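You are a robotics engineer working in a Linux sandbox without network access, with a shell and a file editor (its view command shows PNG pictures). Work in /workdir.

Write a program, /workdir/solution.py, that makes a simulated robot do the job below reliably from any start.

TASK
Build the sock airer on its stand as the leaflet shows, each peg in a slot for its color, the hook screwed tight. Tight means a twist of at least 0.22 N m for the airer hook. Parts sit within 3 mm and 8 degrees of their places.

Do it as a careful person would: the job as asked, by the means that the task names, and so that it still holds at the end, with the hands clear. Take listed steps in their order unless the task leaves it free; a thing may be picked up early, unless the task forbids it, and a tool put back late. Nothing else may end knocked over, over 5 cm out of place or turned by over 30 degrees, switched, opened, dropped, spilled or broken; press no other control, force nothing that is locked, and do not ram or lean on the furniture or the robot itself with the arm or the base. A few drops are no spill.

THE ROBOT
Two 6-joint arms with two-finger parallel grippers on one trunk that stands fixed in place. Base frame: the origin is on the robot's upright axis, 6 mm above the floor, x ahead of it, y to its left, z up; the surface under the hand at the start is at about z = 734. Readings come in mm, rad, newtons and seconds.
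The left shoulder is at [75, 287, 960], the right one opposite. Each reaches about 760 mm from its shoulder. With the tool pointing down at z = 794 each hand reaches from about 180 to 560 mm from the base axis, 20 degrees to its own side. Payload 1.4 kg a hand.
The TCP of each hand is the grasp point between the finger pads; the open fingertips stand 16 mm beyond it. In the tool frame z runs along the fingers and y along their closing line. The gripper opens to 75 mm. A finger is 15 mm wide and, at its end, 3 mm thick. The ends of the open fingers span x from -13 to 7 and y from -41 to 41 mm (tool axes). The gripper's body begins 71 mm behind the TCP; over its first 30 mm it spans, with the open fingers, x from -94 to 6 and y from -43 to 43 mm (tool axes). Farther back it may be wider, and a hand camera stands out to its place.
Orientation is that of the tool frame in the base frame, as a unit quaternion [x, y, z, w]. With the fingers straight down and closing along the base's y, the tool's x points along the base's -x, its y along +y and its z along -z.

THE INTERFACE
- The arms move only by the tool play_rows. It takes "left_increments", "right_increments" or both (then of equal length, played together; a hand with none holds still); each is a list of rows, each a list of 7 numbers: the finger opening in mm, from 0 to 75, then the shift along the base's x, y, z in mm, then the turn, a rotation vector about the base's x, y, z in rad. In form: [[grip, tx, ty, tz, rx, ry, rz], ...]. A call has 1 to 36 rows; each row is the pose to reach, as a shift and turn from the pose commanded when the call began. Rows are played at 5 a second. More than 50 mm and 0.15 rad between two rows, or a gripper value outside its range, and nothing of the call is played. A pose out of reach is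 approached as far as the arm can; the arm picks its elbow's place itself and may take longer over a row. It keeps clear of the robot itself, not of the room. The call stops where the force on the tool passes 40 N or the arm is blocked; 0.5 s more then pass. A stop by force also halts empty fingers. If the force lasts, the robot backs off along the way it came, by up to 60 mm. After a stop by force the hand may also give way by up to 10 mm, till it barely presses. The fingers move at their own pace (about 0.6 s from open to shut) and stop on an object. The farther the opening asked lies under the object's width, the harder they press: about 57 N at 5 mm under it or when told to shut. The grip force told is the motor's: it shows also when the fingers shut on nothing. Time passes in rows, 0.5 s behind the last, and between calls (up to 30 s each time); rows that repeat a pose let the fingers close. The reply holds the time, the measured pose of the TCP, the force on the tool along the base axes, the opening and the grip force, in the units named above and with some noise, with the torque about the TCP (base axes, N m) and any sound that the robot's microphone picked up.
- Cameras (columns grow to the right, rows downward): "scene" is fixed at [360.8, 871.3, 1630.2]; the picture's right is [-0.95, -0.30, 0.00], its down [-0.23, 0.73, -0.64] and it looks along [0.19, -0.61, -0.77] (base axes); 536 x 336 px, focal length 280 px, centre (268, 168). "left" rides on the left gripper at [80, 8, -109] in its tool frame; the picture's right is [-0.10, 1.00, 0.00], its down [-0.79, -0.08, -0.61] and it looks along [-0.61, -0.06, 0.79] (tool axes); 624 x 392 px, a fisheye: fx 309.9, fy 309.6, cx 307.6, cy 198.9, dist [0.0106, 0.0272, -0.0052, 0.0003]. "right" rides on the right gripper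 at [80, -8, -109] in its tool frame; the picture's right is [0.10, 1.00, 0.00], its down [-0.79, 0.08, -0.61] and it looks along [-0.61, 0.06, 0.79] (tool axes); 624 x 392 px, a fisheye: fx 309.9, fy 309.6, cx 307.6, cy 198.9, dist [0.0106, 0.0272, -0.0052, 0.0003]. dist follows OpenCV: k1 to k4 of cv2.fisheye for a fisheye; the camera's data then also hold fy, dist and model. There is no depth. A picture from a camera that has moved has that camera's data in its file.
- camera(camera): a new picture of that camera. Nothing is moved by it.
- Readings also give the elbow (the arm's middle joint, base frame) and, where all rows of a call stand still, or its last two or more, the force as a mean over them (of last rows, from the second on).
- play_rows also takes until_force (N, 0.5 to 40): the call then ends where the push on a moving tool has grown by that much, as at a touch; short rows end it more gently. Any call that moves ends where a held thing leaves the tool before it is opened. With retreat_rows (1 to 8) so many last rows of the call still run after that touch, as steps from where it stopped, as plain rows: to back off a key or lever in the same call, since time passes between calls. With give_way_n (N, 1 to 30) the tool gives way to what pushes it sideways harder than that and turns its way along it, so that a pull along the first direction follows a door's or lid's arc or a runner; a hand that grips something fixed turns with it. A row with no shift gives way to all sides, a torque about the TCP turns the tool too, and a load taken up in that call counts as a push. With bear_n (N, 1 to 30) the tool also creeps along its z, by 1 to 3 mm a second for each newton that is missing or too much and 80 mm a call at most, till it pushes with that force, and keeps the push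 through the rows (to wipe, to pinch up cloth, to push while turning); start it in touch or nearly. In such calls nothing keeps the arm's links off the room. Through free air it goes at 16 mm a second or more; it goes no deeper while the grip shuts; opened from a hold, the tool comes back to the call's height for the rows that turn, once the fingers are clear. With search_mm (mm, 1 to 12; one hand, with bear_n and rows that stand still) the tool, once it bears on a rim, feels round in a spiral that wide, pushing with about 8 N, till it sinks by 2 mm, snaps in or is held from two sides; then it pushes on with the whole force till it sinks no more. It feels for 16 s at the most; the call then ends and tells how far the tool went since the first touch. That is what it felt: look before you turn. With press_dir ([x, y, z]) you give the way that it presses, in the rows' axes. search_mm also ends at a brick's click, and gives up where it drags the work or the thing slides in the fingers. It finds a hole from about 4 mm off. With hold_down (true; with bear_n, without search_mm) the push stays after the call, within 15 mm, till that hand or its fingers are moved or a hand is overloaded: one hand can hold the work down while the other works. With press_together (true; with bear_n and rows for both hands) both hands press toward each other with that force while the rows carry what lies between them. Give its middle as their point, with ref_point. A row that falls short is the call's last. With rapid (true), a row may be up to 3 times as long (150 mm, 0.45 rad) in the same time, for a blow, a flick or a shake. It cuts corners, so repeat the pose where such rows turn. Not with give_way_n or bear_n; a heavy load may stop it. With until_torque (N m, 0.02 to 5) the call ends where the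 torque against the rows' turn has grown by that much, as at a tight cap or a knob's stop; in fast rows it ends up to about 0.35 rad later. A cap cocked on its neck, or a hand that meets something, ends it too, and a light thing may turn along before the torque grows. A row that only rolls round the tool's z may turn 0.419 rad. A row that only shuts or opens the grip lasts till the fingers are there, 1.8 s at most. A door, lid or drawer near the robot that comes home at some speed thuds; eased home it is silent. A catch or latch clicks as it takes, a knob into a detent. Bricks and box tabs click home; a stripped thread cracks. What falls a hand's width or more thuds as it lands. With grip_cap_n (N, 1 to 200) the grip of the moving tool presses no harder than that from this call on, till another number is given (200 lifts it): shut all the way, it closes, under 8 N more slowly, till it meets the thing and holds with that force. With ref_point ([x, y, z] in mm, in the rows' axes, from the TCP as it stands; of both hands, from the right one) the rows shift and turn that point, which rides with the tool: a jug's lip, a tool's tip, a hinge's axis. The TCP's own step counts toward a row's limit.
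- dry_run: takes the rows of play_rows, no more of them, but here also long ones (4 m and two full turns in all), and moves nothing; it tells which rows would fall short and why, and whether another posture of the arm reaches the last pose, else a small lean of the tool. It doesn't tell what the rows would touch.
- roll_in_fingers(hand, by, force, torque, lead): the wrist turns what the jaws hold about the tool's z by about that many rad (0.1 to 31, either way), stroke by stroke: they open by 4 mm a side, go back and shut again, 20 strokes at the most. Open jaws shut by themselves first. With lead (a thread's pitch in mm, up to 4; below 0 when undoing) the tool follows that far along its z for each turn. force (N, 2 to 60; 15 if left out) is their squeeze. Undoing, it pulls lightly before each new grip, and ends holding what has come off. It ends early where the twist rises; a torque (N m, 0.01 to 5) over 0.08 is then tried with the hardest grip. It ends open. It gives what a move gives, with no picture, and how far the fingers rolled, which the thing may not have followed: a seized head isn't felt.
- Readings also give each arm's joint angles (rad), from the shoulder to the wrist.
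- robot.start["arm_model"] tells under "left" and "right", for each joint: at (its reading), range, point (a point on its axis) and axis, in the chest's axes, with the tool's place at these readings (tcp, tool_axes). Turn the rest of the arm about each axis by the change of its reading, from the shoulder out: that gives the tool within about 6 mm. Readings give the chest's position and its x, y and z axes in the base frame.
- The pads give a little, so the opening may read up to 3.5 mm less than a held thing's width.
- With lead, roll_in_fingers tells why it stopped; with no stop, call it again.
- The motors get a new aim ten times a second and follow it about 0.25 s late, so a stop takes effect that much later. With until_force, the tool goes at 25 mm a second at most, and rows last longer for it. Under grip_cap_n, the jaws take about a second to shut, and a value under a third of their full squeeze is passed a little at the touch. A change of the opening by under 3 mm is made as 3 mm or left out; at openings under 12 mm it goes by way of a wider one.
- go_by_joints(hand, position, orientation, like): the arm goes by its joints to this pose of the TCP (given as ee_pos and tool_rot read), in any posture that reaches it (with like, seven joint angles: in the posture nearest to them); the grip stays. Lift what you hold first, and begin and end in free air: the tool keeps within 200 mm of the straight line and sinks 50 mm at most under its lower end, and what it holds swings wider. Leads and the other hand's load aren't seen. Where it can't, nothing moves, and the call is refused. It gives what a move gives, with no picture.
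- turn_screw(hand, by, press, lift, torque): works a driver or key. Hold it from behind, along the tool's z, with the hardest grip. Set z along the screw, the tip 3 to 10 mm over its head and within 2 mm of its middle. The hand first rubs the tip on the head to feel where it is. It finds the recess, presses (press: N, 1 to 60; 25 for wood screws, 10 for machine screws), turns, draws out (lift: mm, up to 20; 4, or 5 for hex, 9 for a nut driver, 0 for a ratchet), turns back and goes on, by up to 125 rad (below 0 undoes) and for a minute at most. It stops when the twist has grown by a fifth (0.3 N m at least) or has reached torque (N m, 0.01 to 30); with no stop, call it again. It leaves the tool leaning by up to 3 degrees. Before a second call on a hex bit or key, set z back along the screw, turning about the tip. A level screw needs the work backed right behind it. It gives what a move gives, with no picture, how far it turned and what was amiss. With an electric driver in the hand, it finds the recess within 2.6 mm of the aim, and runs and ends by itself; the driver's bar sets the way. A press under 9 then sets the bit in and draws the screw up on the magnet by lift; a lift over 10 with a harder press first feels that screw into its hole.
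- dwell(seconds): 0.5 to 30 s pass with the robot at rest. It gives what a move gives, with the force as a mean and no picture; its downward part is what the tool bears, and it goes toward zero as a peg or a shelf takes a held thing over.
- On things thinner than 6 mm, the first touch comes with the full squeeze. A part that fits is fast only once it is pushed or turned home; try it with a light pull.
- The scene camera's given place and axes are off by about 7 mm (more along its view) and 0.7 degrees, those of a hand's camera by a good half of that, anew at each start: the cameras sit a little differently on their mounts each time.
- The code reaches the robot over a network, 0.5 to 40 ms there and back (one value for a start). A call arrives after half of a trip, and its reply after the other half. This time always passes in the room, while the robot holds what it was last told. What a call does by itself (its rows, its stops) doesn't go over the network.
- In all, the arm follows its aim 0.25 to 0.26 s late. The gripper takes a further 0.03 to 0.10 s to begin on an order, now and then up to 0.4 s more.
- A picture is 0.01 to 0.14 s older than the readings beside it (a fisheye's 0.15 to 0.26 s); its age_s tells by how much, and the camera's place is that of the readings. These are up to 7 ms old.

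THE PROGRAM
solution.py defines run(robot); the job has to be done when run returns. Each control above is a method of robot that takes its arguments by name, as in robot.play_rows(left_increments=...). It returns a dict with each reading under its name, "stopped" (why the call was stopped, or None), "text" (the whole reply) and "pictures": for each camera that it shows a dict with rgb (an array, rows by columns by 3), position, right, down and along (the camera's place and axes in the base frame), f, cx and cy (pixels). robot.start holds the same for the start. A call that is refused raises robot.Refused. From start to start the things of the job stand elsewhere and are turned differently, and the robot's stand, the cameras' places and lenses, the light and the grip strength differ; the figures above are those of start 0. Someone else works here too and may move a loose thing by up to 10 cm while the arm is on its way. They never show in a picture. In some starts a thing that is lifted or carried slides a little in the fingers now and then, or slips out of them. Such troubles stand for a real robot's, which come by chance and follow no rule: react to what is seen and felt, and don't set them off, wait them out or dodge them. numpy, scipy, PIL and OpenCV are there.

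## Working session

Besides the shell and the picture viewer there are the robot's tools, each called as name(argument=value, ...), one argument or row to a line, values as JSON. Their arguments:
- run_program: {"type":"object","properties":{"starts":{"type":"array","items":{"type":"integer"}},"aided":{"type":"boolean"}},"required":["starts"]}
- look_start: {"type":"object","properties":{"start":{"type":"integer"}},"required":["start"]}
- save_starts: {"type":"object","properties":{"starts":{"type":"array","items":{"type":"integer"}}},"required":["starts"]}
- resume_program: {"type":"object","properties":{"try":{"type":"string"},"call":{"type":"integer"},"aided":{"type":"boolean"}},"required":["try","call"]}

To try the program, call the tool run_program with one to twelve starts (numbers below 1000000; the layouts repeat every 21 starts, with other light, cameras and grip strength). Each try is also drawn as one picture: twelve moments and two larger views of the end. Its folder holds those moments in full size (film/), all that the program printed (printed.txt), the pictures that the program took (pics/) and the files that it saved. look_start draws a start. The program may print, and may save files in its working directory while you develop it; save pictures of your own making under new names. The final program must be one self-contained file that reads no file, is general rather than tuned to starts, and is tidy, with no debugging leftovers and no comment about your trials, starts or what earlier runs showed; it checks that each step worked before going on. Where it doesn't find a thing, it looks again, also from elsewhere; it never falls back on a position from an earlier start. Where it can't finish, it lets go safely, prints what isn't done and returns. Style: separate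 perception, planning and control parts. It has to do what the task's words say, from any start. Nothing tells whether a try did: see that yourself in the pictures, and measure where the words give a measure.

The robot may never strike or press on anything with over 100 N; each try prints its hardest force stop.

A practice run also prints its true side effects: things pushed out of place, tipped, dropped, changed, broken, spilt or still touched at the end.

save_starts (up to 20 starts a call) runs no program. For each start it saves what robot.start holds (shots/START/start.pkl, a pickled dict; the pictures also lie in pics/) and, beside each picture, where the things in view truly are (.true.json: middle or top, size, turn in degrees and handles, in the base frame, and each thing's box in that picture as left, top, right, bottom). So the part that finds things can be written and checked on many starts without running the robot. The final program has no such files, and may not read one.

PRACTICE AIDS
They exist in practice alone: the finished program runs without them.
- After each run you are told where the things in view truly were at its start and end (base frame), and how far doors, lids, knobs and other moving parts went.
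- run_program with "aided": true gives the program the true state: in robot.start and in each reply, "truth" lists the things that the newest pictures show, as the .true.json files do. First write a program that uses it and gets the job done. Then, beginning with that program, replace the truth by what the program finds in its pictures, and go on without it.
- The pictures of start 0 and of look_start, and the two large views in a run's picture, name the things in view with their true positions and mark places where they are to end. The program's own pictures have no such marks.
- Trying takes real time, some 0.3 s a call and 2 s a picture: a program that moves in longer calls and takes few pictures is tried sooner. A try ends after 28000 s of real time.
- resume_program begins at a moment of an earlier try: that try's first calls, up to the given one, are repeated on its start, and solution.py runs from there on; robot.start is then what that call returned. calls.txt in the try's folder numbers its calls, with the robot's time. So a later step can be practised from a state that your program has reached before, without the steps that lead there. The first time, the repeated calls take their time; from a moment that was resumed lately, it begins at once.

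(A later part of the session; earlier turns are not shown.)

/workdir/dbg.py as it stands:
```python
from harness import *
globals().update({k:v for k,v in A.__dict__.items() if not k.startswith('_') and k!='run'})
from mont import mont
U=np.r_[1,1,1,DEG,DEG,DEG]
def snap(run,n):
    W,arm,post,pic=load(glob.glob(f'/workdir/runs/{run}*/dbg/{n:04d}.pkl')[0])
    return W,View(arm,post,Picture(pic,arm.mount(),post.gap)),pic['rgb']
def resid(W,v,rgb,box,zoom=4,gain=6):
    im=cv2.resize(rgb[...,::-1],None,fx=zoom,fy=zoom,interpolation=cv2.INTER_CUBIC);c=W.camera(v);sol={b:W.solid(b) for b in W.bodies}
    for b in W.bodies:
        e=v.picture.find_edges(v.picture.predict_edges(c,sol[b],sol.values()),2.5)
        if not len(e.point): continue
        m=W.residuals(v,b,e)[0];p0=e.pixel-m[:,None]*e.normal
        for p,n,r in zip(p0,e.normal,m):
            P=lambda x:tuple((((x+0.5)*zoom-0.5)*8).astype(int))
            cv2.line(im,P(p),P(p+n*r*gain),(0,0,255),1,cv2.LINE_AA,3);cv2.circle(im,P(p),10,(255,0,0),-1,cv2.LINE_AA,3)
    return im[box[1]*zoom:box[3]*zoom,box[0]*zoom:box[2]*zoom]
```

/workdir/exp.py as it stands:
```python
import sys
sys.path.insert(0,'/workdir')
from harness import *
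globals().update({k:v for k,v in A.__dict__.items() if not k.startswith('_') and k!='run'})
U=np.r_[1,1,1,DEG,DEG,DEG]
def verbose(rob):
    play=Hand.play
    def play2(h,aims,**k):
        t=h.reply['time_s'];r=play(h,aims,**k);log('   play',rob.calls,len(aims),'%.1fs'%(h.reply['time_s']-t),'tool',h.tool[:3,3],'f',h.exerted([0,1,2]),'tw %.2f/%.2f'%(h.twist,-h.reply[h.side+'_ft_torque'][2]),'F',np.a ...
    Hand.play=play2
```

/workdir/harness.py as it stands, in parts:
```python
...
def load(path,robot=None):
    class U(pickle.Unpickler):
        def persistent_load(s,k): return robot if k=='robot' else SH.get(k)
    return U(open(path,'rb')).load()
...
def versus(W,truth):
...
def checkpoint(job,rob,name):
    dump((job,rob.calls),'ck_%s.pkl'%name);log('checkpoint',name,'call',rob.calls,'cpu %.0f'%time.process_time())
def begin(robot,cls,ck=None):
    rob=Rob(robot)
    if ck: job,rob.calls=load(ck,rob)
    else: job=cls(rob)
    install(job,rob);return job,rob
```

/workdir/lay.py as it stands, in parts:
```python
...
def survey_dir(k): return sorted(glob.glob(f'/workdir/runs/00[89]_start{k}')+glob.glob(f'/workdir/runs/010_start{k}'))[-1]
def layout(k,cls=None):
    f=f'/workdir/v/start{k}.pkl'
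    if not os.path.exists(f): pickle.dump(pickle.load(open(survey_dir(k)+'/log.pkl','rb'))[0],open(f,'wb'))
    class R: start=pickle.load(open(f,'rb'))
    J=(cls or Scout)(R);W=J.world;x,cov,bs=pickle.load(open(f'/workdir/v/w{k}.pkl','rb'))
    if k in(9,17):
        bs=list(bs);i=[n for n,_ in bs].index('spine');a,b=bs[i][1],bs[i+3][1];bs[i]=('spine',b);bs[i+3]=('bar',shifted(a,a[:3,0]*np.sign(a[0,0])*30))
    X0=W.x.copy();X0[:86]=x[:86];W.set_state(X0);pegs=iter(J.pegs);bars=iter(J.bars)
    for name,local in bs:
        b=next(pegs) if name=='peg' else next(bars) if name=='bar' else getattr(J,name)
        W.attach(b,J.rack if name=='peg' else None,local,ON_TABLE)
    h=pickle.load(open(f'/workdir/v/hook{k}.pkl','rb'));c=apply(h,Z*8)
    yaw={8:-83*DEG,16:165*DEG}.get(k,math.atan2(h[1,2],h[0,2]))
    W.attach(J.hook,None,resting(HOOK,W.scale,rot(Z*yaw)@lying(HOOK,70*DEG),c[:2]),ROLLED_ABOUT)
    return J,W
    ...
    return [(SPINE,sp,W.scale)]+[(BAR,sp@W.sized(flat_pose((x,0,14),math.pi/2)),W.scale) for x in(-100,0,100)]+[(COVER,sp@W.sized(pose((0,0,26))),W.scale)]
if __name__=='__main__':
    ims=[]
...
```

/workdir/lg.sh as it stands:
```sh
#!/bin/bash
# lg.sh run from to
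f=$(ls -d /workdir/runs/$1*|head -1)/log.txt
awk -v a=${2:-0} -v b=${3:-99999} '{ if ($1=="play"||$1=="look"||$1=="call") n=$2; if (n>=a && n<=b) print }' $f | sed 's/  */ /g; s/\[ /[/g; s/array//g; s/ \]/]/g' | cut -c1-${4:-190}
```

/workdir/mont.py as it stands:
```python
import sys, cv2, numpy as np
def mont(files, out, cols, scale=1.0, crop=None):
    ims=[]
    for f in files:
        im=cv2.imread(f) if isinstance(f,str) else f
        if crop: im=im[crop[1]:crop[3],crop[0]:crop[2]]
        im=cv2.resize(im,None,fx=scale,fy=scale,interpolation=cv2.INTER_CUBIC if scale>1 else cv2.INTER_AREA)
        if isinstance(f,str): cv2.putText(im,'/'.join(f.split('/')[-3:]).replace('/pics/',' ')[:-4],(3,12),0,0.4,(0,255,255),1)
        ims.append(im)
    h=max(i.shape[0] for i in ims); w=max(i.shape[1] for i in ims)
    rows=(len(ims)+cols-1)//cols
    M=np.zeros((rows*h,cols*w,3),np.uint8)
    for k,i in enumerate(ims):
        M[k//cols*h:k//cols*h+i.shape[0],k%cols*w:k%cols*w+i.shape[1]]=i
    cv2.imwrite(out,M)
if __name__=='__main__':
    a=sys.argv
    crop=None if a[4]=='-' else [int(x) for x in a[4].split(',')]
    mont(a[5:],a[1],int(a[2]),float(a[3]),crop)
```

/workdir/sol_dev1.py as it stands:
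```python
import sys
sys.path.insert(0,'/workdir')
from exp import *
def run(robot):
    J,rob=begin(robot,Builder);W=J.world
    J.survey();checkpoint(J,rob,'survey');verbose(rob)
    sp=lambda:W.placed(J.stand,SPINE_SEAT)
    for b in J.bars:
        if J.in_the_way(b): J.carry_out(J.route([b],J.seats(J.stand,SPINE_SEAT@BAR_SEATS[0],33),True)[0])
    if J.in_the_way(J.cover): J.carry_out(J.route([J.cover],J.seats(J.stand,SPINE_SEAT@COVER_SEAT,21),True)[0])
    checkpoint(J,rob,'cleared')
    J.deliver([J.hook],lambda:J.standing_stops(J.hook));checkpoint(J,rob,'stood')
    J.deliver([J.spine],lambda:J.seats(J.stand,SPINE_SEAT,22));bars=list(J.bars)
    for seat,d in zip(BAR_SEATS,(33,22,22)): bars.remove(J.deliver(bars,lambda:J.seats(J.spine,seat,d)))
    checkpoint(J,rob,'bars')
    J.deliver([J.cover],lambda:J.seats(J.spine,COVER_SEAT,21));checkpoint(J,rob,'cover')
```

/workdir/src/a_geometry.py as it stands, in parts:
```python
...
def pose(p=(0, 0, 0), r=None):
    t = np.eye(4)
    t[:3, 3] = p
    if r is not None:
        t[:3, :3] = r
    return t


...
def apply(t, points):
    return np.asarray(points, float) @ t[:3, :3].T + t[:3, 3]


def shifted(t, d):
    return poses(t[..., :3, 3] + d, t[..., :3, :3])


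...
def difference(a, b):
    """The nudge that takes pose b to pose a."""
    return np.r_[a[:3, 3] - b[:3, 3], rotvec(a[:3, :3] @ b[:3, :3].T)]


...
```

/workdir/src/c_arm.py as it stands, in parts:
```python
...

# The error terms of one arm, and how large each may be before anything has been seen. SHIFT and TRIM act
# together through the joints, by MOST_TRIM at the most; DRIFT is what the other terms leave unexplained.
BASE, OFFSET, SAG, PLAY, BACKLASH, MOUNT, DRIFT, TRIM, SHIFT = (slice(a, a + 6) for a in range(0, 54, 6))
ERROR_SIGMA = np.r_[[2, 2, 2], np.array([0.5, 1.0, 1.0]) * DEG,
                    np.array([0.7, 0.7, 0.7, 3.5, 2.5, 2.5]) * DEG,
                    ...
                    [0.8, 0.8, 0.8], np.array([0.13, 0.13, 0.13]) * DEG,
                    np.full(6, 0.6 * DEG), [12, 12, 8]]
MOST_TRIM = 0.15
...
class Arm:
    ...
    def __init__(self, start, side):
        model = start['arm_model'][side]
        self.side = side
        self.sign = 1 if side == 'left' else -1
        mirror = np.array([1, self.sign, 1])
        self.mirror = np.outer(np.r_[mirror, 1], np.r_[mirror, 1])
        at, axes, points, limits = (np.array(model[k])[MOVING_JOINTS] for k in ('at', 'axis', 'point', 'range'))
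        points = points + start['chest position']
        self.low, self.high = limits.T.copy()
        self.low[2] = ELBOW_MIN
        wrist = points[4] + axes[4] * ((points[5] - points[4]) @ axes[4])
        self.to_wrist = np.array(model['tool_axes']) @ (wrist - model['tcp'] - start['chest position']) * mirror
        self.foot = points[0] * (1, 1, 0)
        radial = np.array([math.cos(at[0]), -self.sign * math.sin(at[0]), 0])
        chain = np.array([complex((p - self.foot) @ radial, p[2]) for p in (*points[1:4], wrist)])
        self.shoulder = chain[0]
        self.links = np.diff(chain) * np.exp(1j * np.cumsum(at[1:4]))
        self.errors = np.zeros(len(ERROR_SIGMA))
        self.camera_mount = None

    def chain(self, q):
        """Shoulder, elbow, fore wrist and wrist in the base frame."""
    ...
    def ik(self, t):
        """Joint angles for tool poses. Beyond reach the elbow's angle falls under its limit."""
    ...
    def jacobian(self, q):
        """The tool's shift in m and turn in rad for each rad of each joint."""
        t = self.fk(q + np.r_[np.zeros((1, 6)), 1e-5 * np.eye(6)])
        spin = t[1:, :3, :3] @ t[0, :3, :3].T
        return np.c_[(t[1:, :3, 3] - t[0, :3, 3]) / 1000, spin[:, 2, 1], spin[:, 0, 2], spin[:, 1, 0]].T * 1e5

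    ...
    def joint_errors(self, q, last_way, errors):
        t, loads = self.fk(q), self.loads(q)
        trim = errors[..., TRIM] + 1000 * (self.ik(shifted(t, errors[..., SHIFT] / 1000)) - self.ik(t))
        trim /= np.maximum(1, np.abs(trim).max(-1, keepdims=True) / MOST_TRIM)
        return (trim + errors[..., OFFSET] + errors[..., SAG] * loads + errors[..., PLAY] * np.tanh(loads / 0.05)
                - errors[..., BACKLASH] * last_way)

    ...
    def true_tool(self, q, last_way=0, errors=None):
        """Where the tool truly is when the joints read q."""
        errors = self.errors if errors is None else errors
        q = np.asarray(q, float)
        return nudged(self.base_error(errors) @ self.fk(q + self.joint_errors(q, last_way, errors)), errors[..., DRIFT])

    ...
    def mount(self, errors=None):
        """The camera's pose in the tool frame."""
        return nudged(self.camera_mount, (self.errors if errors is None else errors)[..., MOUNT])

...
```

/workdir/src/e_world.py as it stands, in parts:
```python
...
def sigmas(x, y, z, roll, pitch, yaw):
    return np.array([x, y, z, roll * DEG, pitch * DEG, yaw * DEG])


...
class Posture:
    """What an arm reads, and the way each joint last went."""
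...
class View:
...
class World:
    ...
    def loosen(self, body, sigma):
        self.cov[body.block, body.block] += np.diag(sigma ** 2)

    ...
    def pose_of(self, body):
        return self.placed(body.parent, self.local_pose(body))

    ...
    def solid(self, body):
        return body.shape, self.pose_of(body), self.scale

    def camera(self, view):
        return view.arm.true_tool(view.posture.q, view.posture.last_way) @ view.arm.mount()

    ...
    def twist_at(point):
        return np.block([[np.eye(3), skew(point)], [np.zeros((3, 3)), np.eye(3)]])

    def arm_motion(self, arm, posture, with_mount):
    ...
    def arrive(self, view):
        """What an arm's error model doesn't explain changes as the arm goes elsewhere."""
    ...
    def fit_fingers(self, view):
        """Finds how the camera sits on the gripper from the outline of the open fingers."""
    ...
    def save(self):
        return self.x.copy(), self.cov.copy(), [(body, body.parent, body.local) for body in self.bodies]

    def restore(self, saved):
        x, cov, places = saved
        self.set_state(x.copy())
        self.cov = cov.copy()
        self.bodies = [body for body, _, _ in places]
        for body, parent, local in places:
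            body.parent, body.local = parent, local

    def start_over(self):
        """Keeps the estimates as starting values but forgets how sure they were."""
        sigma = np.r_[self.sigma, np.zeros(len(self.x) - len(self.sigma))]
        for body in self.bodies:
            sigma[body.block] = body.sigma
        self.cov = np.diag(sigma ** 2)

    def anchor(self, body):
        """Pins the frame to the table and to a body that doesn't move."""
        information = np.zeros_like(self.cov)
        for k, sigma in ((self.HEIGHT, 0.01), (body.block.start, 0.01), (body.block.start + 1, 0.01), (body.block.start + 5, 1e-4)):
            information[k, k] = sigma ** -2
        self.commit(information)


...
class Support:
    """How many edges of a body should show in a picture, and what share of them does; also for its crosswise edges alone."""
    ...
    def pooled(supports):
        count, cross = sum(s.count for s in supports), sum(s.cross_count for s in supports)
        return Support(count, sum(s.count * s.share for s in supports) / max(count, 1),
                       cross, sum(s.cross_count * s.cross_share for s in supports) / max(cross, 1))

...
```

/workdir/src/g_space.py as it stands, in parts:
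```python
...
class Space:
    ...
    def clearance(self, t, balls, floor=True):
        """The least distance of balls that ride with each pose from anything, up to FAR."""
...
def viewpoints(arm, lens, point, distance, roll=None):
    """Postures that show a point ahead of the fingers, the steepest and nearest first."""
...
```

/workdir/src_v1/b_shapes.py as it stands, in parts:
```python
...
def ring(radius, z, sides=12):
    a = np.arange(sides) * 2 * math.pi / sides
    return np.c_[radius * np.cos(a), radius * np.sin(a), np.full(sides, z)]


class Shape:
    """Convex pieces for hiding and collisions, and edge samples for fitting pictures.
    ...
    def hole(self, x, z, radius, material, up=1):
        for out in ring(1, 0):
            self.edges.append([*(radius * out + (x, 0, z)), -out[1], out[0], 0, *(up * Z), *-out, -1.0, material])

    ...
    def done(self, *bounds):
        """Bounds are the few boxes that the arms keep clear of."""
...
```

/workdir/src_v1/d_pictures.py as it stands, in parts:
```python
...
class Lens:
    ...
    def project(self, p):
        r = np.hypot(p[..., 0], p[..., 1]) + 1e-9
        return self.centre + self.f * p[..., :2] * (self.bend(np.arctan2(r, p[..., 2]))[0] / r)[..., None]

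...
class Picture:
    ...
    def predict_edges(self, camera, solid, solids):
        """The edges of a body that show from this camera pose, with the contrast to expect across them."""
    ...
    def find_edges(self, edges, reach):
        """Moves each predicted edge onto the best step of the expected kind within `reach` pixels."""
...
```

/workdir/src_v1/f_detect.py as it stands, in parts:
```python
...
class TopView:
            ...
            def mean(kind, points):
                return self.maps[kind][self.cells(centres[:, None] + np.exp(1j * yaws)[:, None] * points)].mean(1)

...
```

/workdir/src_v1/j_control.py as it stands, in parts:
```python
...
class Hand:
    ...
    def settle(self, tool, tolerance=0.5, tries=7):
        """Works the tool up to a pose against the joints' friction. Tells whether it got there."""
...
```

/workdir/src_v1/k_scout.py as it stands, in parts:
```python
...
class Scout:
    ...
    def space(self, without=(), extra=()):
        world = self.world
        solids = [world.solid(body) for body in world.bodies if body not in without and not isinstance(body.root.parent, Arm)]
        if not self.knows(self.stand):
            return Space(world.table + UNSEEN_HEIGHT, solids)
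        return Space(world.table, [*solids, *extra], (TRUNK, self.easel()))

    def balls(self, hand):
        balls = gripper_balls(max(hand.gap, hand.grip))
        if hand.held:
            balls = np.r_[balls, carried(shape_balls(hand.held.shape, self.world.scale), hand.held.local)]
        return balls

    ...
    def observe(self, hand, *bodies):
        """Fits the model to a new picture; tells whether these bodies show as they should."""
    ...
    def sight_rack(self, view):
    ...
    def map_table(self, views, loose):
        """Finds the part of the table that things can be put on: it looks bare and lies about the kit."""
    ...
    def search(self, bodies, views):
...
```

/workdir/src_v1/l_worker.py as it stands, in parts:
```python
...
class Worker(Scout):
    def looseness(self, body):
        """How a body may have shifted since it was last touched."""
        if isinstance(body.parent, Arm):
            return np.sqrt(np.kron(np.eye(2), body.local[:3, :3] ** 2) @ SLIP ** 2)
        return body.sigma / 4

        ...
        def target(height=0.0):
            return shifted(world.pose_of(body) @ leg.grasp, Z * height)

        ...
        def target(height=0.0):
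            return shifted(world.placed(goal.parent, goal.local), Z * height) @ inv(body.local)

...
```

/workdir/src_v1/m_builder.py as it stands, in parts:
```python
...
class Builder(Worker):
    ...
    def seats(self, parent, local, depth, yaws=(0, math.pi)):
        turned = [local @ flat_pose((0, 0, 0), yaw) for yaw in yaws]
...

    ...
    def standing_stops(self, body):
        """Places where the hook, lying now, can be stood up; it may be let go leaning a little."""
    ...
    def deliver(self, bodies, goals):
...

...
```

```bash
cd /workdir && python - <<'E'
def sub(f,a,b):
    s=open(f).read();assert s.count(a)==1,(f,a,s.count(a));open(f,'w').write(s.replace(a,b))
f='src/c_arm.py'
sub(f,'''# The error terms of one arm, and how large each may be before anything has been seen. SHIFT and TRIM act
# together through the joints, by MOST_TRIM at the most; DRIFT is what the other terms leave unexplained.''',
'''# The error terms of one arm, and how large each may be before anything has been seen. The offsets turn the tool
# more than they shift it: the joints make up for them, but for SHIFT and TRIM and by MOST_TRIM at the most.
# DRIFT is what the other terms leave unexplained.''')
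sub(f,"[12, 12, 8]]","[4.5, 4.5, 4]]")
sub(f,"[2, 2, 2], np.array([0.5","[1.5, 1.5, 1.5], np.array([0.5")
sub(f,'''        self.camera_mount = None
''','''        self.camera_mount = None
        self.levers = 1000 * self.jacobian(self.ik(pose(self.foot + (380, 0, 830), DOWN)))[:3].T
''')
sub(f,'''        trim = errors[..., TRIM] + 1000 * (self.ik(shifted(t, errors[..., SHIFT] / 1000)) - self.ik(t))
''','''        shift = errors[..., SHIFT] - errors[..., OFFSET] @ self.levers
        trim = errors[..., TRIM] + 1000 * (self.ik(shifted(t, shift / 1000)) - self.ik(t))
''')
E
cat > t31.py <<'E'
from lay import *
def replay(k):
    s,LOG=pickle.load(open(survey_dir(k)+'/log.pkl','rb'))
    class R: start=s
    J=Builder(R);W=J.world;views=[];loose=[J.cover,J.spine,*J.bars,J.hook]
    for i,(h,q,way,gap,data) in enumerate(LOG[:22]):
        A_=W.arms[h];v=View(A_,Posture(q,way,gap),Picture(data,A_.mount(),gap));views.append(v);W.arrive(v)
        if i<2: W.fit_fingers(v)
        elif i<12: J.sight_rack(v)
        else: W.fit(v)
    J.search([J.stand],views);J.search(loose,views);W.start_over()
    for v in views[:2]: W.fit_fingers(v)
    for v in views: W.arrive(v);W.fit(v)
    J.search(loose,views);W.anchor(J.stand)
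    return J,W
if __name__=='__main__':
  for k in (0,1,19):
    J,W=replay(k);data=load(f'runs/022_start{k}/data.pkl');print(k,versus(W,data[0][5]))
    for online in (0,1):
      E={'left':[],'right':[]}
      for side,post,_,_,pic,_ in data:
        arm=W.arms[side];v=View(arm,post,Picture(pic,arm.mount(),post.gap));W.arrive(v);c0=W.camera(v);saved=W.save();blk=W.blocks[arm]
        m=np.linalg.inv(W.twist_at(c0[:3,3]))@W.arm_motion(arm,post,True)[:6];sg=np.sqrt(np.diag(m@W.cov@m.T))
        if not online: W.cov[blk,blk][DRIFT,DRIFT]+=np.diag((U*[5,5,5,1,1,1])**2)
        W.fit(v,reaches=(24,16,9,4,2));d=difference(W.camera(v),c0);ok=Support.pooled(v.support.values()).share>0.7
        if ok: E[side].append(np.r_[d/U,np.abs(d/sg).max()])
        if not(online and ok): W.restore(saved)
      for side,e in E.items():
        e=np.array(e);a=W.arms[side].errors;print('  ',side[0],len(e),'rms',np.sqrt((e**2).mean(0)),'max',np.abs(e).max(0),'shift',a[SHIFT],a[OFFSET]/DEG)
E
python t31.py | sed 's/  */ /g;s/\[ /[/g'
```

```text
0 cover[-6.5 1.9 -1. ] spine[-6.6 2.7 -1.4] cross[-7.8 2.9 -0.8] cross[-6.9 2.2 -1. ] cross[-7.5 2.5 -0.8] hook[-6.5 3.2 -1.9] rackpegs[-5.2 1.9 -1.2]
 l 20 rms [0.8 0.9 0.9 0.2 0.2 0.3 1.9] max [1.7 2.1 1.9 0.4 0.4 0.6 3.6] shift [-4.4 0.6 -1.9] [-0.1 0.3 -0.3 0.6 -0.3 -0.4]
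 r 20 rms [2.7 1.3 1.7 0.3 0.4 0.2 1.6] max [5. 2.7 3.8 0.7 0.6 0.6 2.9] shift [-2.2 0.7 1.4] [-0. -0.5 -0.1 4.7 -1.5 -3.3]
 l 20 rms [0.6 0.7 0.7 0.2 0.1 0.2 1.7] max [1.2 1.8 1.3 0.3 0.2 0.5 3.6] shift [-4. 0.3 -2.9] [-0.1 0.3 -0.1 0.4 -0.4 -0.5]
 r 20 rms [1.7 0.6 1.3 0.2 0.2 0.2 2.1] max [4.1 1.6 3.4 0.8 0.4 0.5 3.8] shift [-1.4 1.2 -0.8] [-0.2 0.2 -0.4 5. -1.8 -3.6]
1 cover[-1.8 0.2 0.9] spine[-4.2 0. 0.2] cross[-3.3 -0.4 1. ] cross[-4.9 -0.4 1.1] cross[-4.6 0.3 1. ] hook[-1.7 -0.9 0.2]
 l 18 rms [1. 1.3 1. 0.1 0.2 0.2 1.5] max [1.9 2.8 2.3 0.4 0.3 0.3 2.5] shift [-1.4 0.1 0. ] [0. 0.3 -0.2 0.6 1.6 -1.3]
 r 20 rms [1.7 2.5 4.1 0.4 0.5 0.3 1.4] max [4.5 6.3 8.5 0.8 1.2 0.6 1.8] shift [-0.3 -0.9 -1.6] [0.2 0.2 -0.2 -3.6 -0.5 -2. ]
 l 18 rms [0.8 0.8 0.8 0.1 0.2 0.1 1.5] max [1.6 2.4 2. 0.3 0.3 0.3 2.5] shift [-1.3 0.5 -0.1] [0.1 0.2 -0.3 0.9 1.6 -1.3]
 r 20 rms [1.3 1.2 1.5 0.2 0.2 0.2 1.8] max [3.3 2.7 3.7 0.5 0.4 0.6 3.2] shift [0.6 -0.6 -1.4] [-0.1 0. -0.3 -3.6 -0. -1.8]
19 cover[-0.3 -1.2 -2.4] spine[3. 0.7 -2.2] cross[2.7 0.4 -2.1] cross[4. -0.1 -2. ] cross[1.6 0.2 -2.2] rackpegs[0.5 0.8 -2.1]
 l 12 rms [3.7 5.5 4.9 0.2 0.5 0.4 4. ] max [7.1 10.6 9.4 0.5 1.1 0.7 6.2] shift [4.7 2.8 -3.1] [0.1 -0.1 0.2 -3.4 0.1 -1.9]
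 r 20 rms [1.6 1.1 2. 0.3 0.4 0.3 1.8] max [3.6 2.7 4.5 0.4 0.7 0.6 3.1] shift [-0.3 1.4 0.2] [-0.3 0.1 -0.1 2. 0.2 -0.9]
 l 12 rms [1.5 3. 2.8 0.2 0.3 0.3 2.8] max [4.3 8.4 8.6 0.5 0.9 0.7 5.6] shift [5.7 0.4 -12.1] [0.2 1.2 -0.3 -4.3 0.4 -1.5]
 r 20 rms [0.8 1.2 1.4 0.1 0.2 0.2 1.8] max [1.6 3.4 3.9 0.4 0.4 0.5 2.6] shift [1.4 2.2 -2.8] [-0.1 0.6 -0.5 2. -0.1 -1.2]
```

```bash
cd /workdir && cat > ed.py <<'E'
def sub(f,a,b):
    f='/workdir/src/'+[n for n in __import__('os').listdir('/workdir/src') if n.startswith(f+'_')][0] if len(f)==1 else f
    s=open(f).read();assert s.count(a)==1,(f,a,s.count(a));open(f,'w').write(s.replace(a,b))
E
python - <<'E'
from ed import sub
sub('e','''    def residuals(self, view, body, edges):''','''    def doubt(self, arm):
        """Allows for an error of the arm that its model doesn't foresee."""
        block = np.arange(len(self.x))[self.blocks[arm]][DRIFT]
        self.cov[block, block] += 30 * ERROR_SIGMA[DRIFT] ** 2

    def uncertainty(self, arm, q):
        """How far the tool may be from where it is thought to be in this posture."""
        motion = inv_twist_at(arm.fk(q)[:3, 3]) @ self.arm_motion(arm, Posture(q, 0, 0), False)[:6]
        return math.sqrt(np.trace(motion[:3] @ self.cov @ motion[:3].T))

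    def residuals(self, view, body, edges):'''.replace('inv_twist_at(arm.fk(q)[:3, 3])','self.twist_at(-arm.fk(q)[:3, 3])'))
sub('k','''        for reaches in ((7, 3.5, 2), (16, 9, 4, 2)):
            view.support = {}
''','''        for reaches in ((7, 3.5, 2), (16, 9, 4, 2), (36, 24, 14, 7, 3.5, 2)):
            view.support = {}
            if reaches[0] > 20:
                world.doubt(view.arm)
''')
sub('k','''        self.map_table(views, loose)

''','''        self.map_table(views, loose)
        for hand in self.hands.values():
            self.polish(hand)

    def polish(self, hand):
        """Looks at the stand from the postures in which the arm's model is least sure."""
        world, arm = self.world, hand.arm
        options = viewpoints(arm, hand.lens, apply(world.pose_of(self.stand), Z * POST_TOP / 2), 170, least_elbow=0.45)
        options = options[np.linspace(0, len(options) - 1, min(len(options), 150)).astype(int)]
        options = options[self.space().clearance(arm.true_tool(options), self.balls(hand)) > 45]
        for _ in range(min(len(options), 3)):
            note('unsure', max(world.uncertainty(arm, q) for q in options))
            self.go(hand, max(options, key=lambda q: world.uncertainty(arm, q)))
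            self.observe(hand)

''')
sub('g',"def viewpoints(arm, lens, point, distance, roll=None):","def viewpoints(arm, lens, point, distance, roll=None, least_elbow=0.6):")
sub('g',"q[k, 2] > 0.6]]","q[k, 2] > least_elbow]]")
E
cp sol_dev1.py solution.py
```

```text
(no output)
```

run_program(
  starts=[1],
  aided=true,
)

```text
start 1: the program crashed; ended at 253 s after 140 calls; force stops 0; side effects: none; picture: runs/023_start1/film.png
truly, at the start (base frame, mm): airer spine middle [566.0, 324.0, 755.0], turned -1.0 degrees; cross bar middle [481.0, 219.0, 737.0], turned 11.0 degrees; cross bar middle [559.0, 590.0, 737.0], turned -30.0 degrees; cross bar middle [596.0, 436.0, 737.0], turned 168.0 degrees; cover strip middle [585.0, -79.0, 736.0], turned 89.0 degrees; red hanging peg middle [451.0, -277.0, 774.0], turned -96.0 degrees; red hanging peg middle [359.0, -213.0, 774.0], turned -96.0 degrees; yellow hanging peg middle [316.0, -155.0, 774.0], turned -96.0 degrees; yellow hanging peg middle [304.0, -260.0, 774.0], turned -96.0 degrees; yellow hanging peg middle [347.0, -319.0, 774.0], turned -96.0 degrees; yellow hanging peg middle [414.0, -166.0, 774.0], turned -96.0 degrees; yellow hanging peg middle [402.0, -271.0, 774.0], turned -96.0 degrees; yellow hanging peg middle [445.0, -330.0, 774.0], turned -96.0 degrees; blue hanging peg middle [310.0, -207.0, 774.0], turned -96.0 degrees; blue hanging peg middle [298.0, -313.0, 774.0], turned -96.0 degrees; blue hanging peg middle [365.0, -160.0, 774.0], turned -96.0 degrees
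truly, at the end (base frame, mm): airer spine middle [566.0, 324.0, 755.0], turned -1.0 degrees; cross bar middle [386.0, 536.0, 737.0], turned 92.0 degrees; cross bar middle [559.0, 590.0, 737.0], turned -30.0 degrees; cross bar middle [596.0, 436.0, 737.0], turned 168.0 degrees; cover strip middle [457.0, -458.0, 736.0], turned -21.0 degrees; red hanging peg middle [451.0, -277.0, 774.0], turned -96.0 degrees; red hanging peg middle [359.0, -213.0, 774.0], turned -96.0 degrees; yellow hanging peg middle [316.0, -155.0, 774.0], turned -96.0 degrees; yellow hanging peg middle [304.0, -260.0, 774.0], turned -96.0 degrees; yellow hanging peg middle [347.0, -319.0, 774.0], turned -96.0 degrees; yellow hanging peg middle [414.0, -166.0, 774.0], turned -96.0 degrees; yellow hanging peg middle [402.0, -271.0, 774.0], turned -96.0 degrees; yellow hanging peg middle [445.0, -330.0, 774.0], turned -96.0 degrees; blue hanging peg middle [310.0, -207.0, 774.0], turned -96.0 degrees; blue hanging peg middle [298.0, -313.0, 774.0], turned -96.0 degrees; blue hanging peg middle [365.0, -160.0, 774.0], turned -96.0 degrees
Traceback (most recent call last):
  File "solution.py", line 12, in run
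    J.deliver([J.hook],lambda:J.standing_stops(J.hook));checkpoint(J,rob,'stood')
    ~~~~~~~~~^^^^^^^^^^^^^^^^^^^^^^^^^^^^^^^^^^^^^^^^^^
  File "/workdir/src/m_builder.py", line 66, in deliver
    self.carry_out(legs[0])
    ~~~~~~~~~~~~~~^^^^^^^^^
  File "/workdir/src/l_worker.py", line 104, in carry_out
    self.take(hand, leg)
    ~~~~~~~~~^^^^^^^^^^^
  File "/workdir/src/l_worker.py", line 50, in take
    raise Trouble(f'the fingers did not get round the {body.name}')
airer.Trouble: the fingers did not get round the hook
```

```bash
cd /workdir && grep -E "unsure|checkpoint|route" runs/023*/log.txt | cut -c1-200; ./lg.sh 023 85 200 170 | grep -v truth | grep -E "look|left|seat|play 1[23]"
```

```text
unsure 3.8117206971188566
unsure 2.0502463757201186
unsure 1.5283270510691989
unsure 4.361234648264276
unsure 2.9276428297519477
unsure 2.0077652020763908
checkpoint survey call 59 cpu 24
route cross bar 4.2 [('left', array([-1.5,  0. , 18.1]), array([383.4, 539.6, 732.7])), ('left', array([-42.8,   0. ,  18.1]), array([494.9,  75. , 819.9]))]
route cover strip 5.4 [('right', array([-37.1,   0. ,  17.5]), array([ 457.5, -455. ,  732.8])), ('right', array([-47.9,   0. ,  18.1]), array([495.1,  75. , 831.7]))]
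checkpoint cleared call 112 cpu 32
route hook 5.7 [('right', array([-1.2,  6. ,  6.7]), array([ 567.6, -383.6,  749.6])), ('right', array([-1.2,  6. , 12.1]), array([ 549.9, -148. ,  736.4]))]
route hook 2.3 [('right', array([-2.3,  6.6, 11.1]), array([ 579.8, -328.9,  736.4]))]
 look 85 l 0.89 cross:141/0.91/43/0.86 d0.9
seat [0.3 0.3 -0.5 -0.2 -0.8 -0.1]
 look 88 r 0.90 cover:113/0.99/28/1.00 d3.2
 look 94 r 0.95 cover:65/1.00/31/1.00 d2.3
 look 102 r 0.86 cover*:58/0.88/31/0.77 d1.5
 look 104 r 0.94 cover*:58/1.00/31/1.00 d0.2
 look 109 r 0.89 cover*:58/0.93/31/0.87 d0.2
left 1.3 off [0.3 0.8 0.1 0.1 0.1 0.1]
 look 112 r 0.98 cover:118/0.99/22/1.00 d2.1
seat [-0.2 -0. -0.1 -0.3 0.1 -0.2]
 look 114 r 0.92 hook:48/0.88/22/1.00 d1.7
 look 118 r 0.90 hook:48/0.85/22/1.00 d2.9
 play 120 1 0.8s tool [361.3 -21.2 753.4] f [0. -0.1 0.6] tw 0.01/-0.03 F [2.5 1.5 0.1] gap 41.3 
 play 121 3 1.3s tool [361.7 -20.8 753.6] f [0. -0.1 0.4] tw -0.00/-0.00 F [1.3 1.3 1.4] gap 27.6 
 play 122 4 1.3s tool [361.1 -20. 777.3] f [0.3 0.3 1.8] tw -0.00/-0.01 F [-1. -0.1 -1.2] gap 27.6 
 look 123 r 0.88 hook*:32/0.75/8/0.75 d0.7
 play 124 22 5.2s tool [564.1 -371.4 778.7] f [-0.1 -0.2 -0.3] tw 0.04/-0.00 F [0.6 0.2 0.7] gap 27.6 
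 look 125 r 0.82 hook*:32/0.78/8/0.88 d0.2
 play 126 3 1.4s tool [565.6 -373.4 756.8] f [-0.2 -0.2 0.2] tw 0.03/-0.01 F [-5. 0.3 1.2] gap 27.6 
 play 127 2 0.9s tool [566.6 -373.8 755.3] f [0.3 -0.6 -1.4] tw 0.00/0.01 F [-8.2 0.6 3.7] gap 27.6 
 play 128 2 0.9s tool [566.7 -374.6 755.3] f [1. -1.1 -3.3] tw -0.03/-0.06 F [-4.2 1. 6.1] gap 27.6 
 play 129 1 0.8s tool [566.8 -374.8 755.6] f [0.3 -0.3 -3.4] tw -0.03/-0.02 F [-0.3 0.1 3.4] gap 27.6 
 play 130 1 0.7s tool [565.8 -374.2 754.4] f [-0.3 0.2 -0.9] tw 0.02/-0.04 F [-2.5 0.1 3.] gap 27.6 
 look 131 r 0.80 hook*:31/0.77/8/1.00 d0.4
left 3.6 off [1.1 1.3 1.9 -0. -1.6 0.5]
 play 132 3 1.6s tool [567.2 -373.7 751.9] f [-0.1 0.2 -1.] tw 0.00/0.01 F [-1.3 0.1 0.8] gap 39.6 
 play 133 5 1.5s tool [567.1 -374.2 786.2] f [-0.3 0.3 1.4] tw -0.01/0.01 F [-1. 0.9 -1.2] gap 39.6 
 look 134 r 0.83 hook:54/0.85/26/1.00 d3.6
seat [-3.3 -1. -1.3 3.7 -5.9 -0.2]
 play 135 9 4.8s tool [562.5 -373.3 793.6] f [0.6 -0.1 0.1] tw -0.06/-0.02 F [-0.5 0.3 0.7] gap 39.6 
 look 136 r 0.86 hook:41/0.71/20/0.85 d2.3
 play 137 3 1.4s tool [563.3 -372.2 770.] f [-0.4 0.5 0.7] tw 0.02/-0.00 F [0. 0.5 -0.6] gap 39.6 
 play 138 3 1.1s tool [562.1 -370.8 752.4] f [-0.3 0.3 0.3] tw -0.03/0.02 F [0.6 0. 0.] gap 39.6 
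 look 139 r BAD 0.85 hook:41/0.46/19/0.47 d0.8
```

```bash
cd /workdir && python mont.py v/m.png 3 0.9 330,150,900,560 runs/023_start1/dbg/0{114,118,123,131,134,139}.jpg
```

```text
(no output)
```

View /workdir/v/m.png

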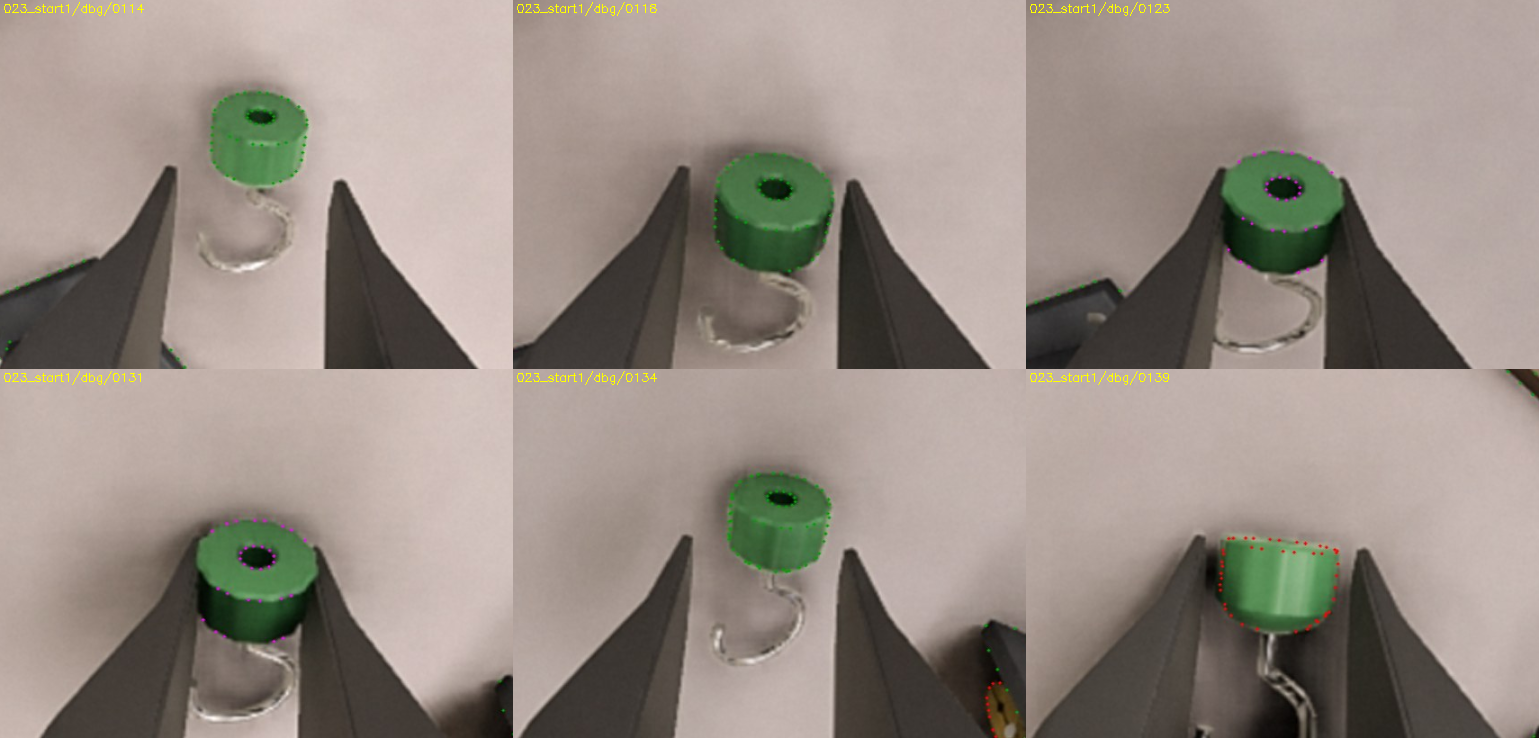

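```bash
cd /workdir && cat > t32.py <<'E'
from dbg import *
ims=[]
for n in (118,123,139):
    W,v,rgb=snap('023',n);hook=[b for b in W.bodies if b.name=='hook'][0];W.loosen(hook,ROLLED_ABOUT);W.fit(v);print(v.support[hook],W.scale,hook.local[2,:4])
    uv=v.picture.lens.project(apply(inv(W.camera(v)),apply(W.pose_of(hook),Z*10))).astype(int)
    z=6;x0,y0=uv[0]-44,uv[1]-38
    g=np.clip((rgb/255.)**0.7*255,0,255).astype(np.uint8)
    im=cv2.resize(g[y0:y0+135,x0:x0+88,::-1],None,fx=z,fy=z,interpolation=cv2.INTER_CUBIC);c=W.camera(v);sol=W.solid(hook)
    P=lambda x:tuple((((x-(x0,y0)+0.5)*z-0.5)*8).astype(int))
    for p in v.picture.predict_edges(c,sol,[sol]).pixel: cv2.circle(im,P(p),12,(0,0,255),-1,cv2.LINE_AA,3)
    for p in v.picture.lens.project(apply(inv(c)@sol[1],WIRE*W.scale)): cv2.circle(im,P(p),16,(255,0,0),-1,cv2.LINE_AA,3)
    ims.append(im)
mont(ims,'v/m.png',3)
E
python t32.py
```

```text
Support(count=48, share=0.8541666666666666, cross_count=22, cross_share=1.0) 0.9812389945253991 [-0.2  1.  -0.2 19.7]
Support(count=31, share=0.7419354838709677, cross_count=8, cross_share=0.75) 0.9810452068569452 [ 0.2 -1.   0.1  3. ]
Support(count=31, share=0.6451612903225806, cross_count=17, cross_share=0.6470588235294118) 0.9807520373562949 [-0.3  0.9 -0.1 14.1]
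```

View /workdir/v/m.png

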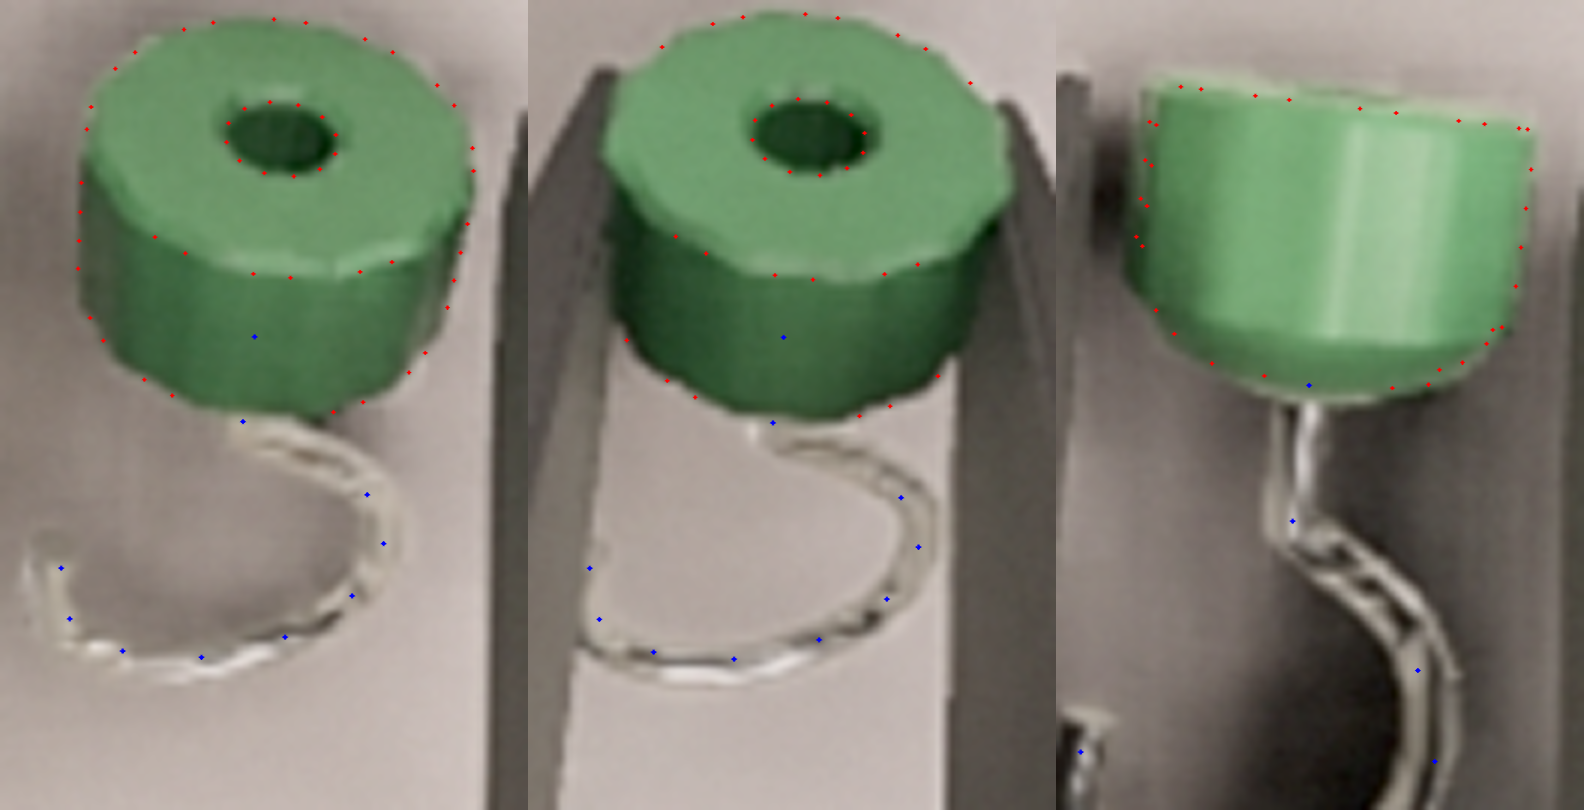

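```bash
cd /workdir && grep -h -A14 '"name": "airer hook' shots/1/pics/*scene.true.json | tr -d ' \n' | cut -c1-300; echo; cat > t33.py <<'E'
from dbg import *
from scipy.optimize import minimize
S=[snap('023',n) for n in (114,118,123,125,131,134,136,139)]
def shape(p,phase=0):
    R,c,H,r2,H2=p;sh=Shape();t=rot(Z*phase)
    sh.add(np.r_[ring(R-c,0),ring(R,c),ring(R,H),ring(r2,H2)]@t.T,GREEN,spacing=3.5);sh.hole(0,0,4.4,GREEN,up=-1);return sh.done()
def cost(p,phase=0):
    sh=shape(p,phase);tot=[]
    for W,v,rgb in S:
        hook=[b for b in W.bodies if b.name=='hook'][0];saved=W.save();hook.shape=sh;W.bodies=[hook];W.loosen(hook,sigmas(1,1,1,3,3,3))
        W.fit(v,[hook],reaches=(4,2.5));e=v.picture.predict_edges(W.camera(v),W.solid(hook),[W.solid(hook)]);f=v.picture.find_edges(e,2.5);m=W.residuals(v,hook,f)[0]
        tot.append(np.minimum(m**2,1.5).mean());W.restore(saved)
    return np.mean(tot)
p=np.array([15,0.8,15.6,10,21.]);best=cost(p);print(best,cost([15,.01,15.2,10,20.3]),cost(p,15*DEG))
for step in (0.8,0.4,0.2):
  for _ in range(2):
    for k in range(5):
        for s in (1,-1):
            t=p.copy();t[k]+=s*step*(0.5,0.5,1,2,1)[k]
            if t[1]>0.05:
                c=cost(t)
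                if c<best: best,p=c,t;break
    print(step,best,p.round(2).tolist())
E
python t33.py
```

```text
0.3829854281669435 0.28640397254357 0.4612572498136027
0.8 0.3582067137841327 [15.4, 0.8, 14.8, 8.4, 20.2]
0.8 0.33884355415343714 [15.4, 0.8, 14.8, 10.0, 20.2]
0.4 0.30724646098693287 [15.4, 0.6, 14.8, 10.0, 19.8]
0.4 0.30724646098693287 [15.4, 0.6, 14.8, 10.0, 19.8]
0.2 0.30724646098693287 [15.4, 0.6, 14.8, 10.0, 19.8]
0.2 0.30724646098693287 [15.4, 0.6, 14.8, 10.0, 19.8]
```

```bash
cd /workdir && python - <<'E'
from ed import sub
sub('l','''        if not self.observe(hand, body) or not hand.settle(target(), 1.0):''','''        world.loosen(body, self.looseness(body))
        self.observe(hand, body)
        if not hand.settle(target(), 1.0):''')
E
cat > solution.py <<'E'
import sys
sys.path.insert(0,'/workdir')
from exp import *
def run(robot):
    J,rob=begin(robot,Builder,'/workdir/runs/023_start1/ck_cleared.pkl');W=J.world;verbose(rob)
    J.deliver([J.hook],lambda:J.standing_stops(J.hook));checkpoint(J,rob,'stood')
    J.deliver([J.spine],lambda:J.seats(J.stand,SPINE_SEAT,22));bars=list(J.bars)
    for seat,d in zip(BAR_SEATS,(33,22,22)): bars.remove(J.deliver(bars,lambda:J.seats(J.spine,seat,d)))
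    checkpoint(J,rob,'bars')
    J.deliver([J.cover],lambda:J.seats(J.spine,COVER_SEAT,21));checkpoint(J,rob,'cover')
E
```

```text
(no output)
```

resume_program(
  try="023_start1",
  call=112,
  aided=true,
)

```text
start 1: the program crashed; ended at 245 s after 23 calls; force stops 0; side effects: none; picture: runs/024_start1/film.png
truly, at the start (base frame, mm): airer spine middle [566.0, 324.0, 755.0], turned -1.0 degrees; cross bar middle [481.0, 219.0, 737.0], turned 11.0 degrees; cross bar middle [559.0, 590.0, 737.0], turned -30.0 degrees; cross bar middle [596.0, 436.0, 737.0], turned 168.0 degrees; cover strip middle [585.0, -79.0, 736.0], turned 89.0 degrees; red hanging peg middle [451.0, -277.0, 774.0], turned -96.0 degrees; red hanging peg middle [359.0, -213.0, 774.0], turned -96.0 degrees; yellow hanging peg middle [316.0, -155.0, 774.0], turned -96.0 degrees; yellow hanging peg middle [304.0, -260.0, 774.0], turned -96.0 degrees; yellow hanging peg middle [347.0, -319.0, 774.0], turned -96.0 degrees; yellow hanging peg middle [414.0, -166.0, 774.0], turned -96.0 degrees; yellow hanging peg middle [402.0, -271.0, 774.0], turned -96.0 degrees; yellow hanging peg middle [445.0, -330.0, 774.0], turned -96.0 degrees; blue hanging peg middle [310.0, -207.0, 774.0], turned -96.0 degrees; blue hanging peg middle [298.0, -313.0, 774.0], turned -96.0 degrees; blue hanging peg middle [365.0, -160.0, 774.0], turned -96.0 degrees
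truly, at the end (base frame, mm): airer spine middle [566.0, 324.0, 755.0], turned -1.0 degrees; cross bar middle [386.0, 536.0, 737.0], turned 92.0 degrees; cross bar middle [559.0, 590.0, 737.0], turned -30.0 degrees; cross bar middle [596.0, 436.0, 737.0], turned 168.0 degrees; cover strip middle [457.0, -458.0, 736.0], turned -21.0 degrees; red hanging peg middle [451.0, -277.0, 774.0], turned -96.0 degrees; red hanging peg middle [359.0, -213.0, 774.0], turned -96.0 degrees; yellow hanging peg middle [316.0, -155.0, 774.0], turned -96.0 degrees; yellow hanging peg middle [304.0, -260.0, 774.0], turned -96.0 degrees; yellow hanging peg middle [347.0, -319.0, 774.0], turned -96.0 degrees; yellow hanging peg middle [414.0, -166.0, 774.0], turned -96.0 degrees; yellow hanging peg middle [402.0, -271.0, 774.0], turned -96.0 degrees; yellow hanging peg middle [445.0, -330.0, 774.0], turned -96.0 degrees; blue hanging peg middle [310.0, -207.0, 774.0], turned -96.0 degrees; blue hanging peg middle [298.0, -313.0, 774.0], turned -96.0 degrees; blue hanging peg middle [365.0, -160.0, 774.0], turned -96.0 degrees
Traceback (most recent call last):
  File "solution.py", line 6, in run
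    J.deliver([J.hook],lambda:J.standing_stops(J.hook));checkpoint(J,rob,'stood')
    ~~~~~~~~~^^^^^^^^^^^^^^^^^^^^^^^^^^^^^^^^^^^^^^^^^^
  File "/workdir/src/m_builder.py", line 65, in deliver
    legs = self.route(bodies, goals())
  File "/workdir/src/m_builder.py", line 57, in route
    cost, legs = (np.inf, None) if clear else plan_route(*task)
                                              ~~~~~~~~~~^^^^^^^
  File "/workdir/src/h_grasps.py", line 120, in plan_route
    if ends.min() < best[0] and (trail or not later_space):
       ~~~~~~~~^^
ValueError: zero-size array to reduction operation minimum which has no identity
```

```bash
cd /workdir && ./lg.sh 024 0 200 170 | grep -v truth | grep -E "look|left|seat|route"; ls runs/024*/dbg/*.jpg | tail -3;  python mont.py v/m.png 2 0.6 - $(ls runs/024*/dbg/*.jpg | tail -4)
```

```text
route hook 5.7 [('right', ([-1.2, 6. , 6.7]), ([567.6, -383.6, 749.6])), ('right', ([-1.2, 6. , 12.1]), ([549.9, -148. , 736.4]))]
 look 114 r 0.94 hook:51/0.90/24/1.00 d0.9
 look 119 r 0.92 hook:48/0.88/22/1.00 d1.7
 look 124 r 0.90 hook*:31/0.81/7/1.00 d1.1
 look 126 r 0.82 hook*:31/0.81/7/1.00 d0.2
 look 132 r 0.80 hook*:31/0.77/7/1.00 d0.4
left 1.7 off [-1.1 0.4 2.6 -0.1 -0.3 -0.4]
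 look 135 r 0.83 hook:58/0.86/30/0.93 d4.5
seat [-4.5 -0.3 -3.1 5. -10.1 0.8]
runs/024_start1/dbg/0126.jpg
runs/024_start1/dbg/0132.jpg
runs/024_start1/dbg/0135.jpg
```

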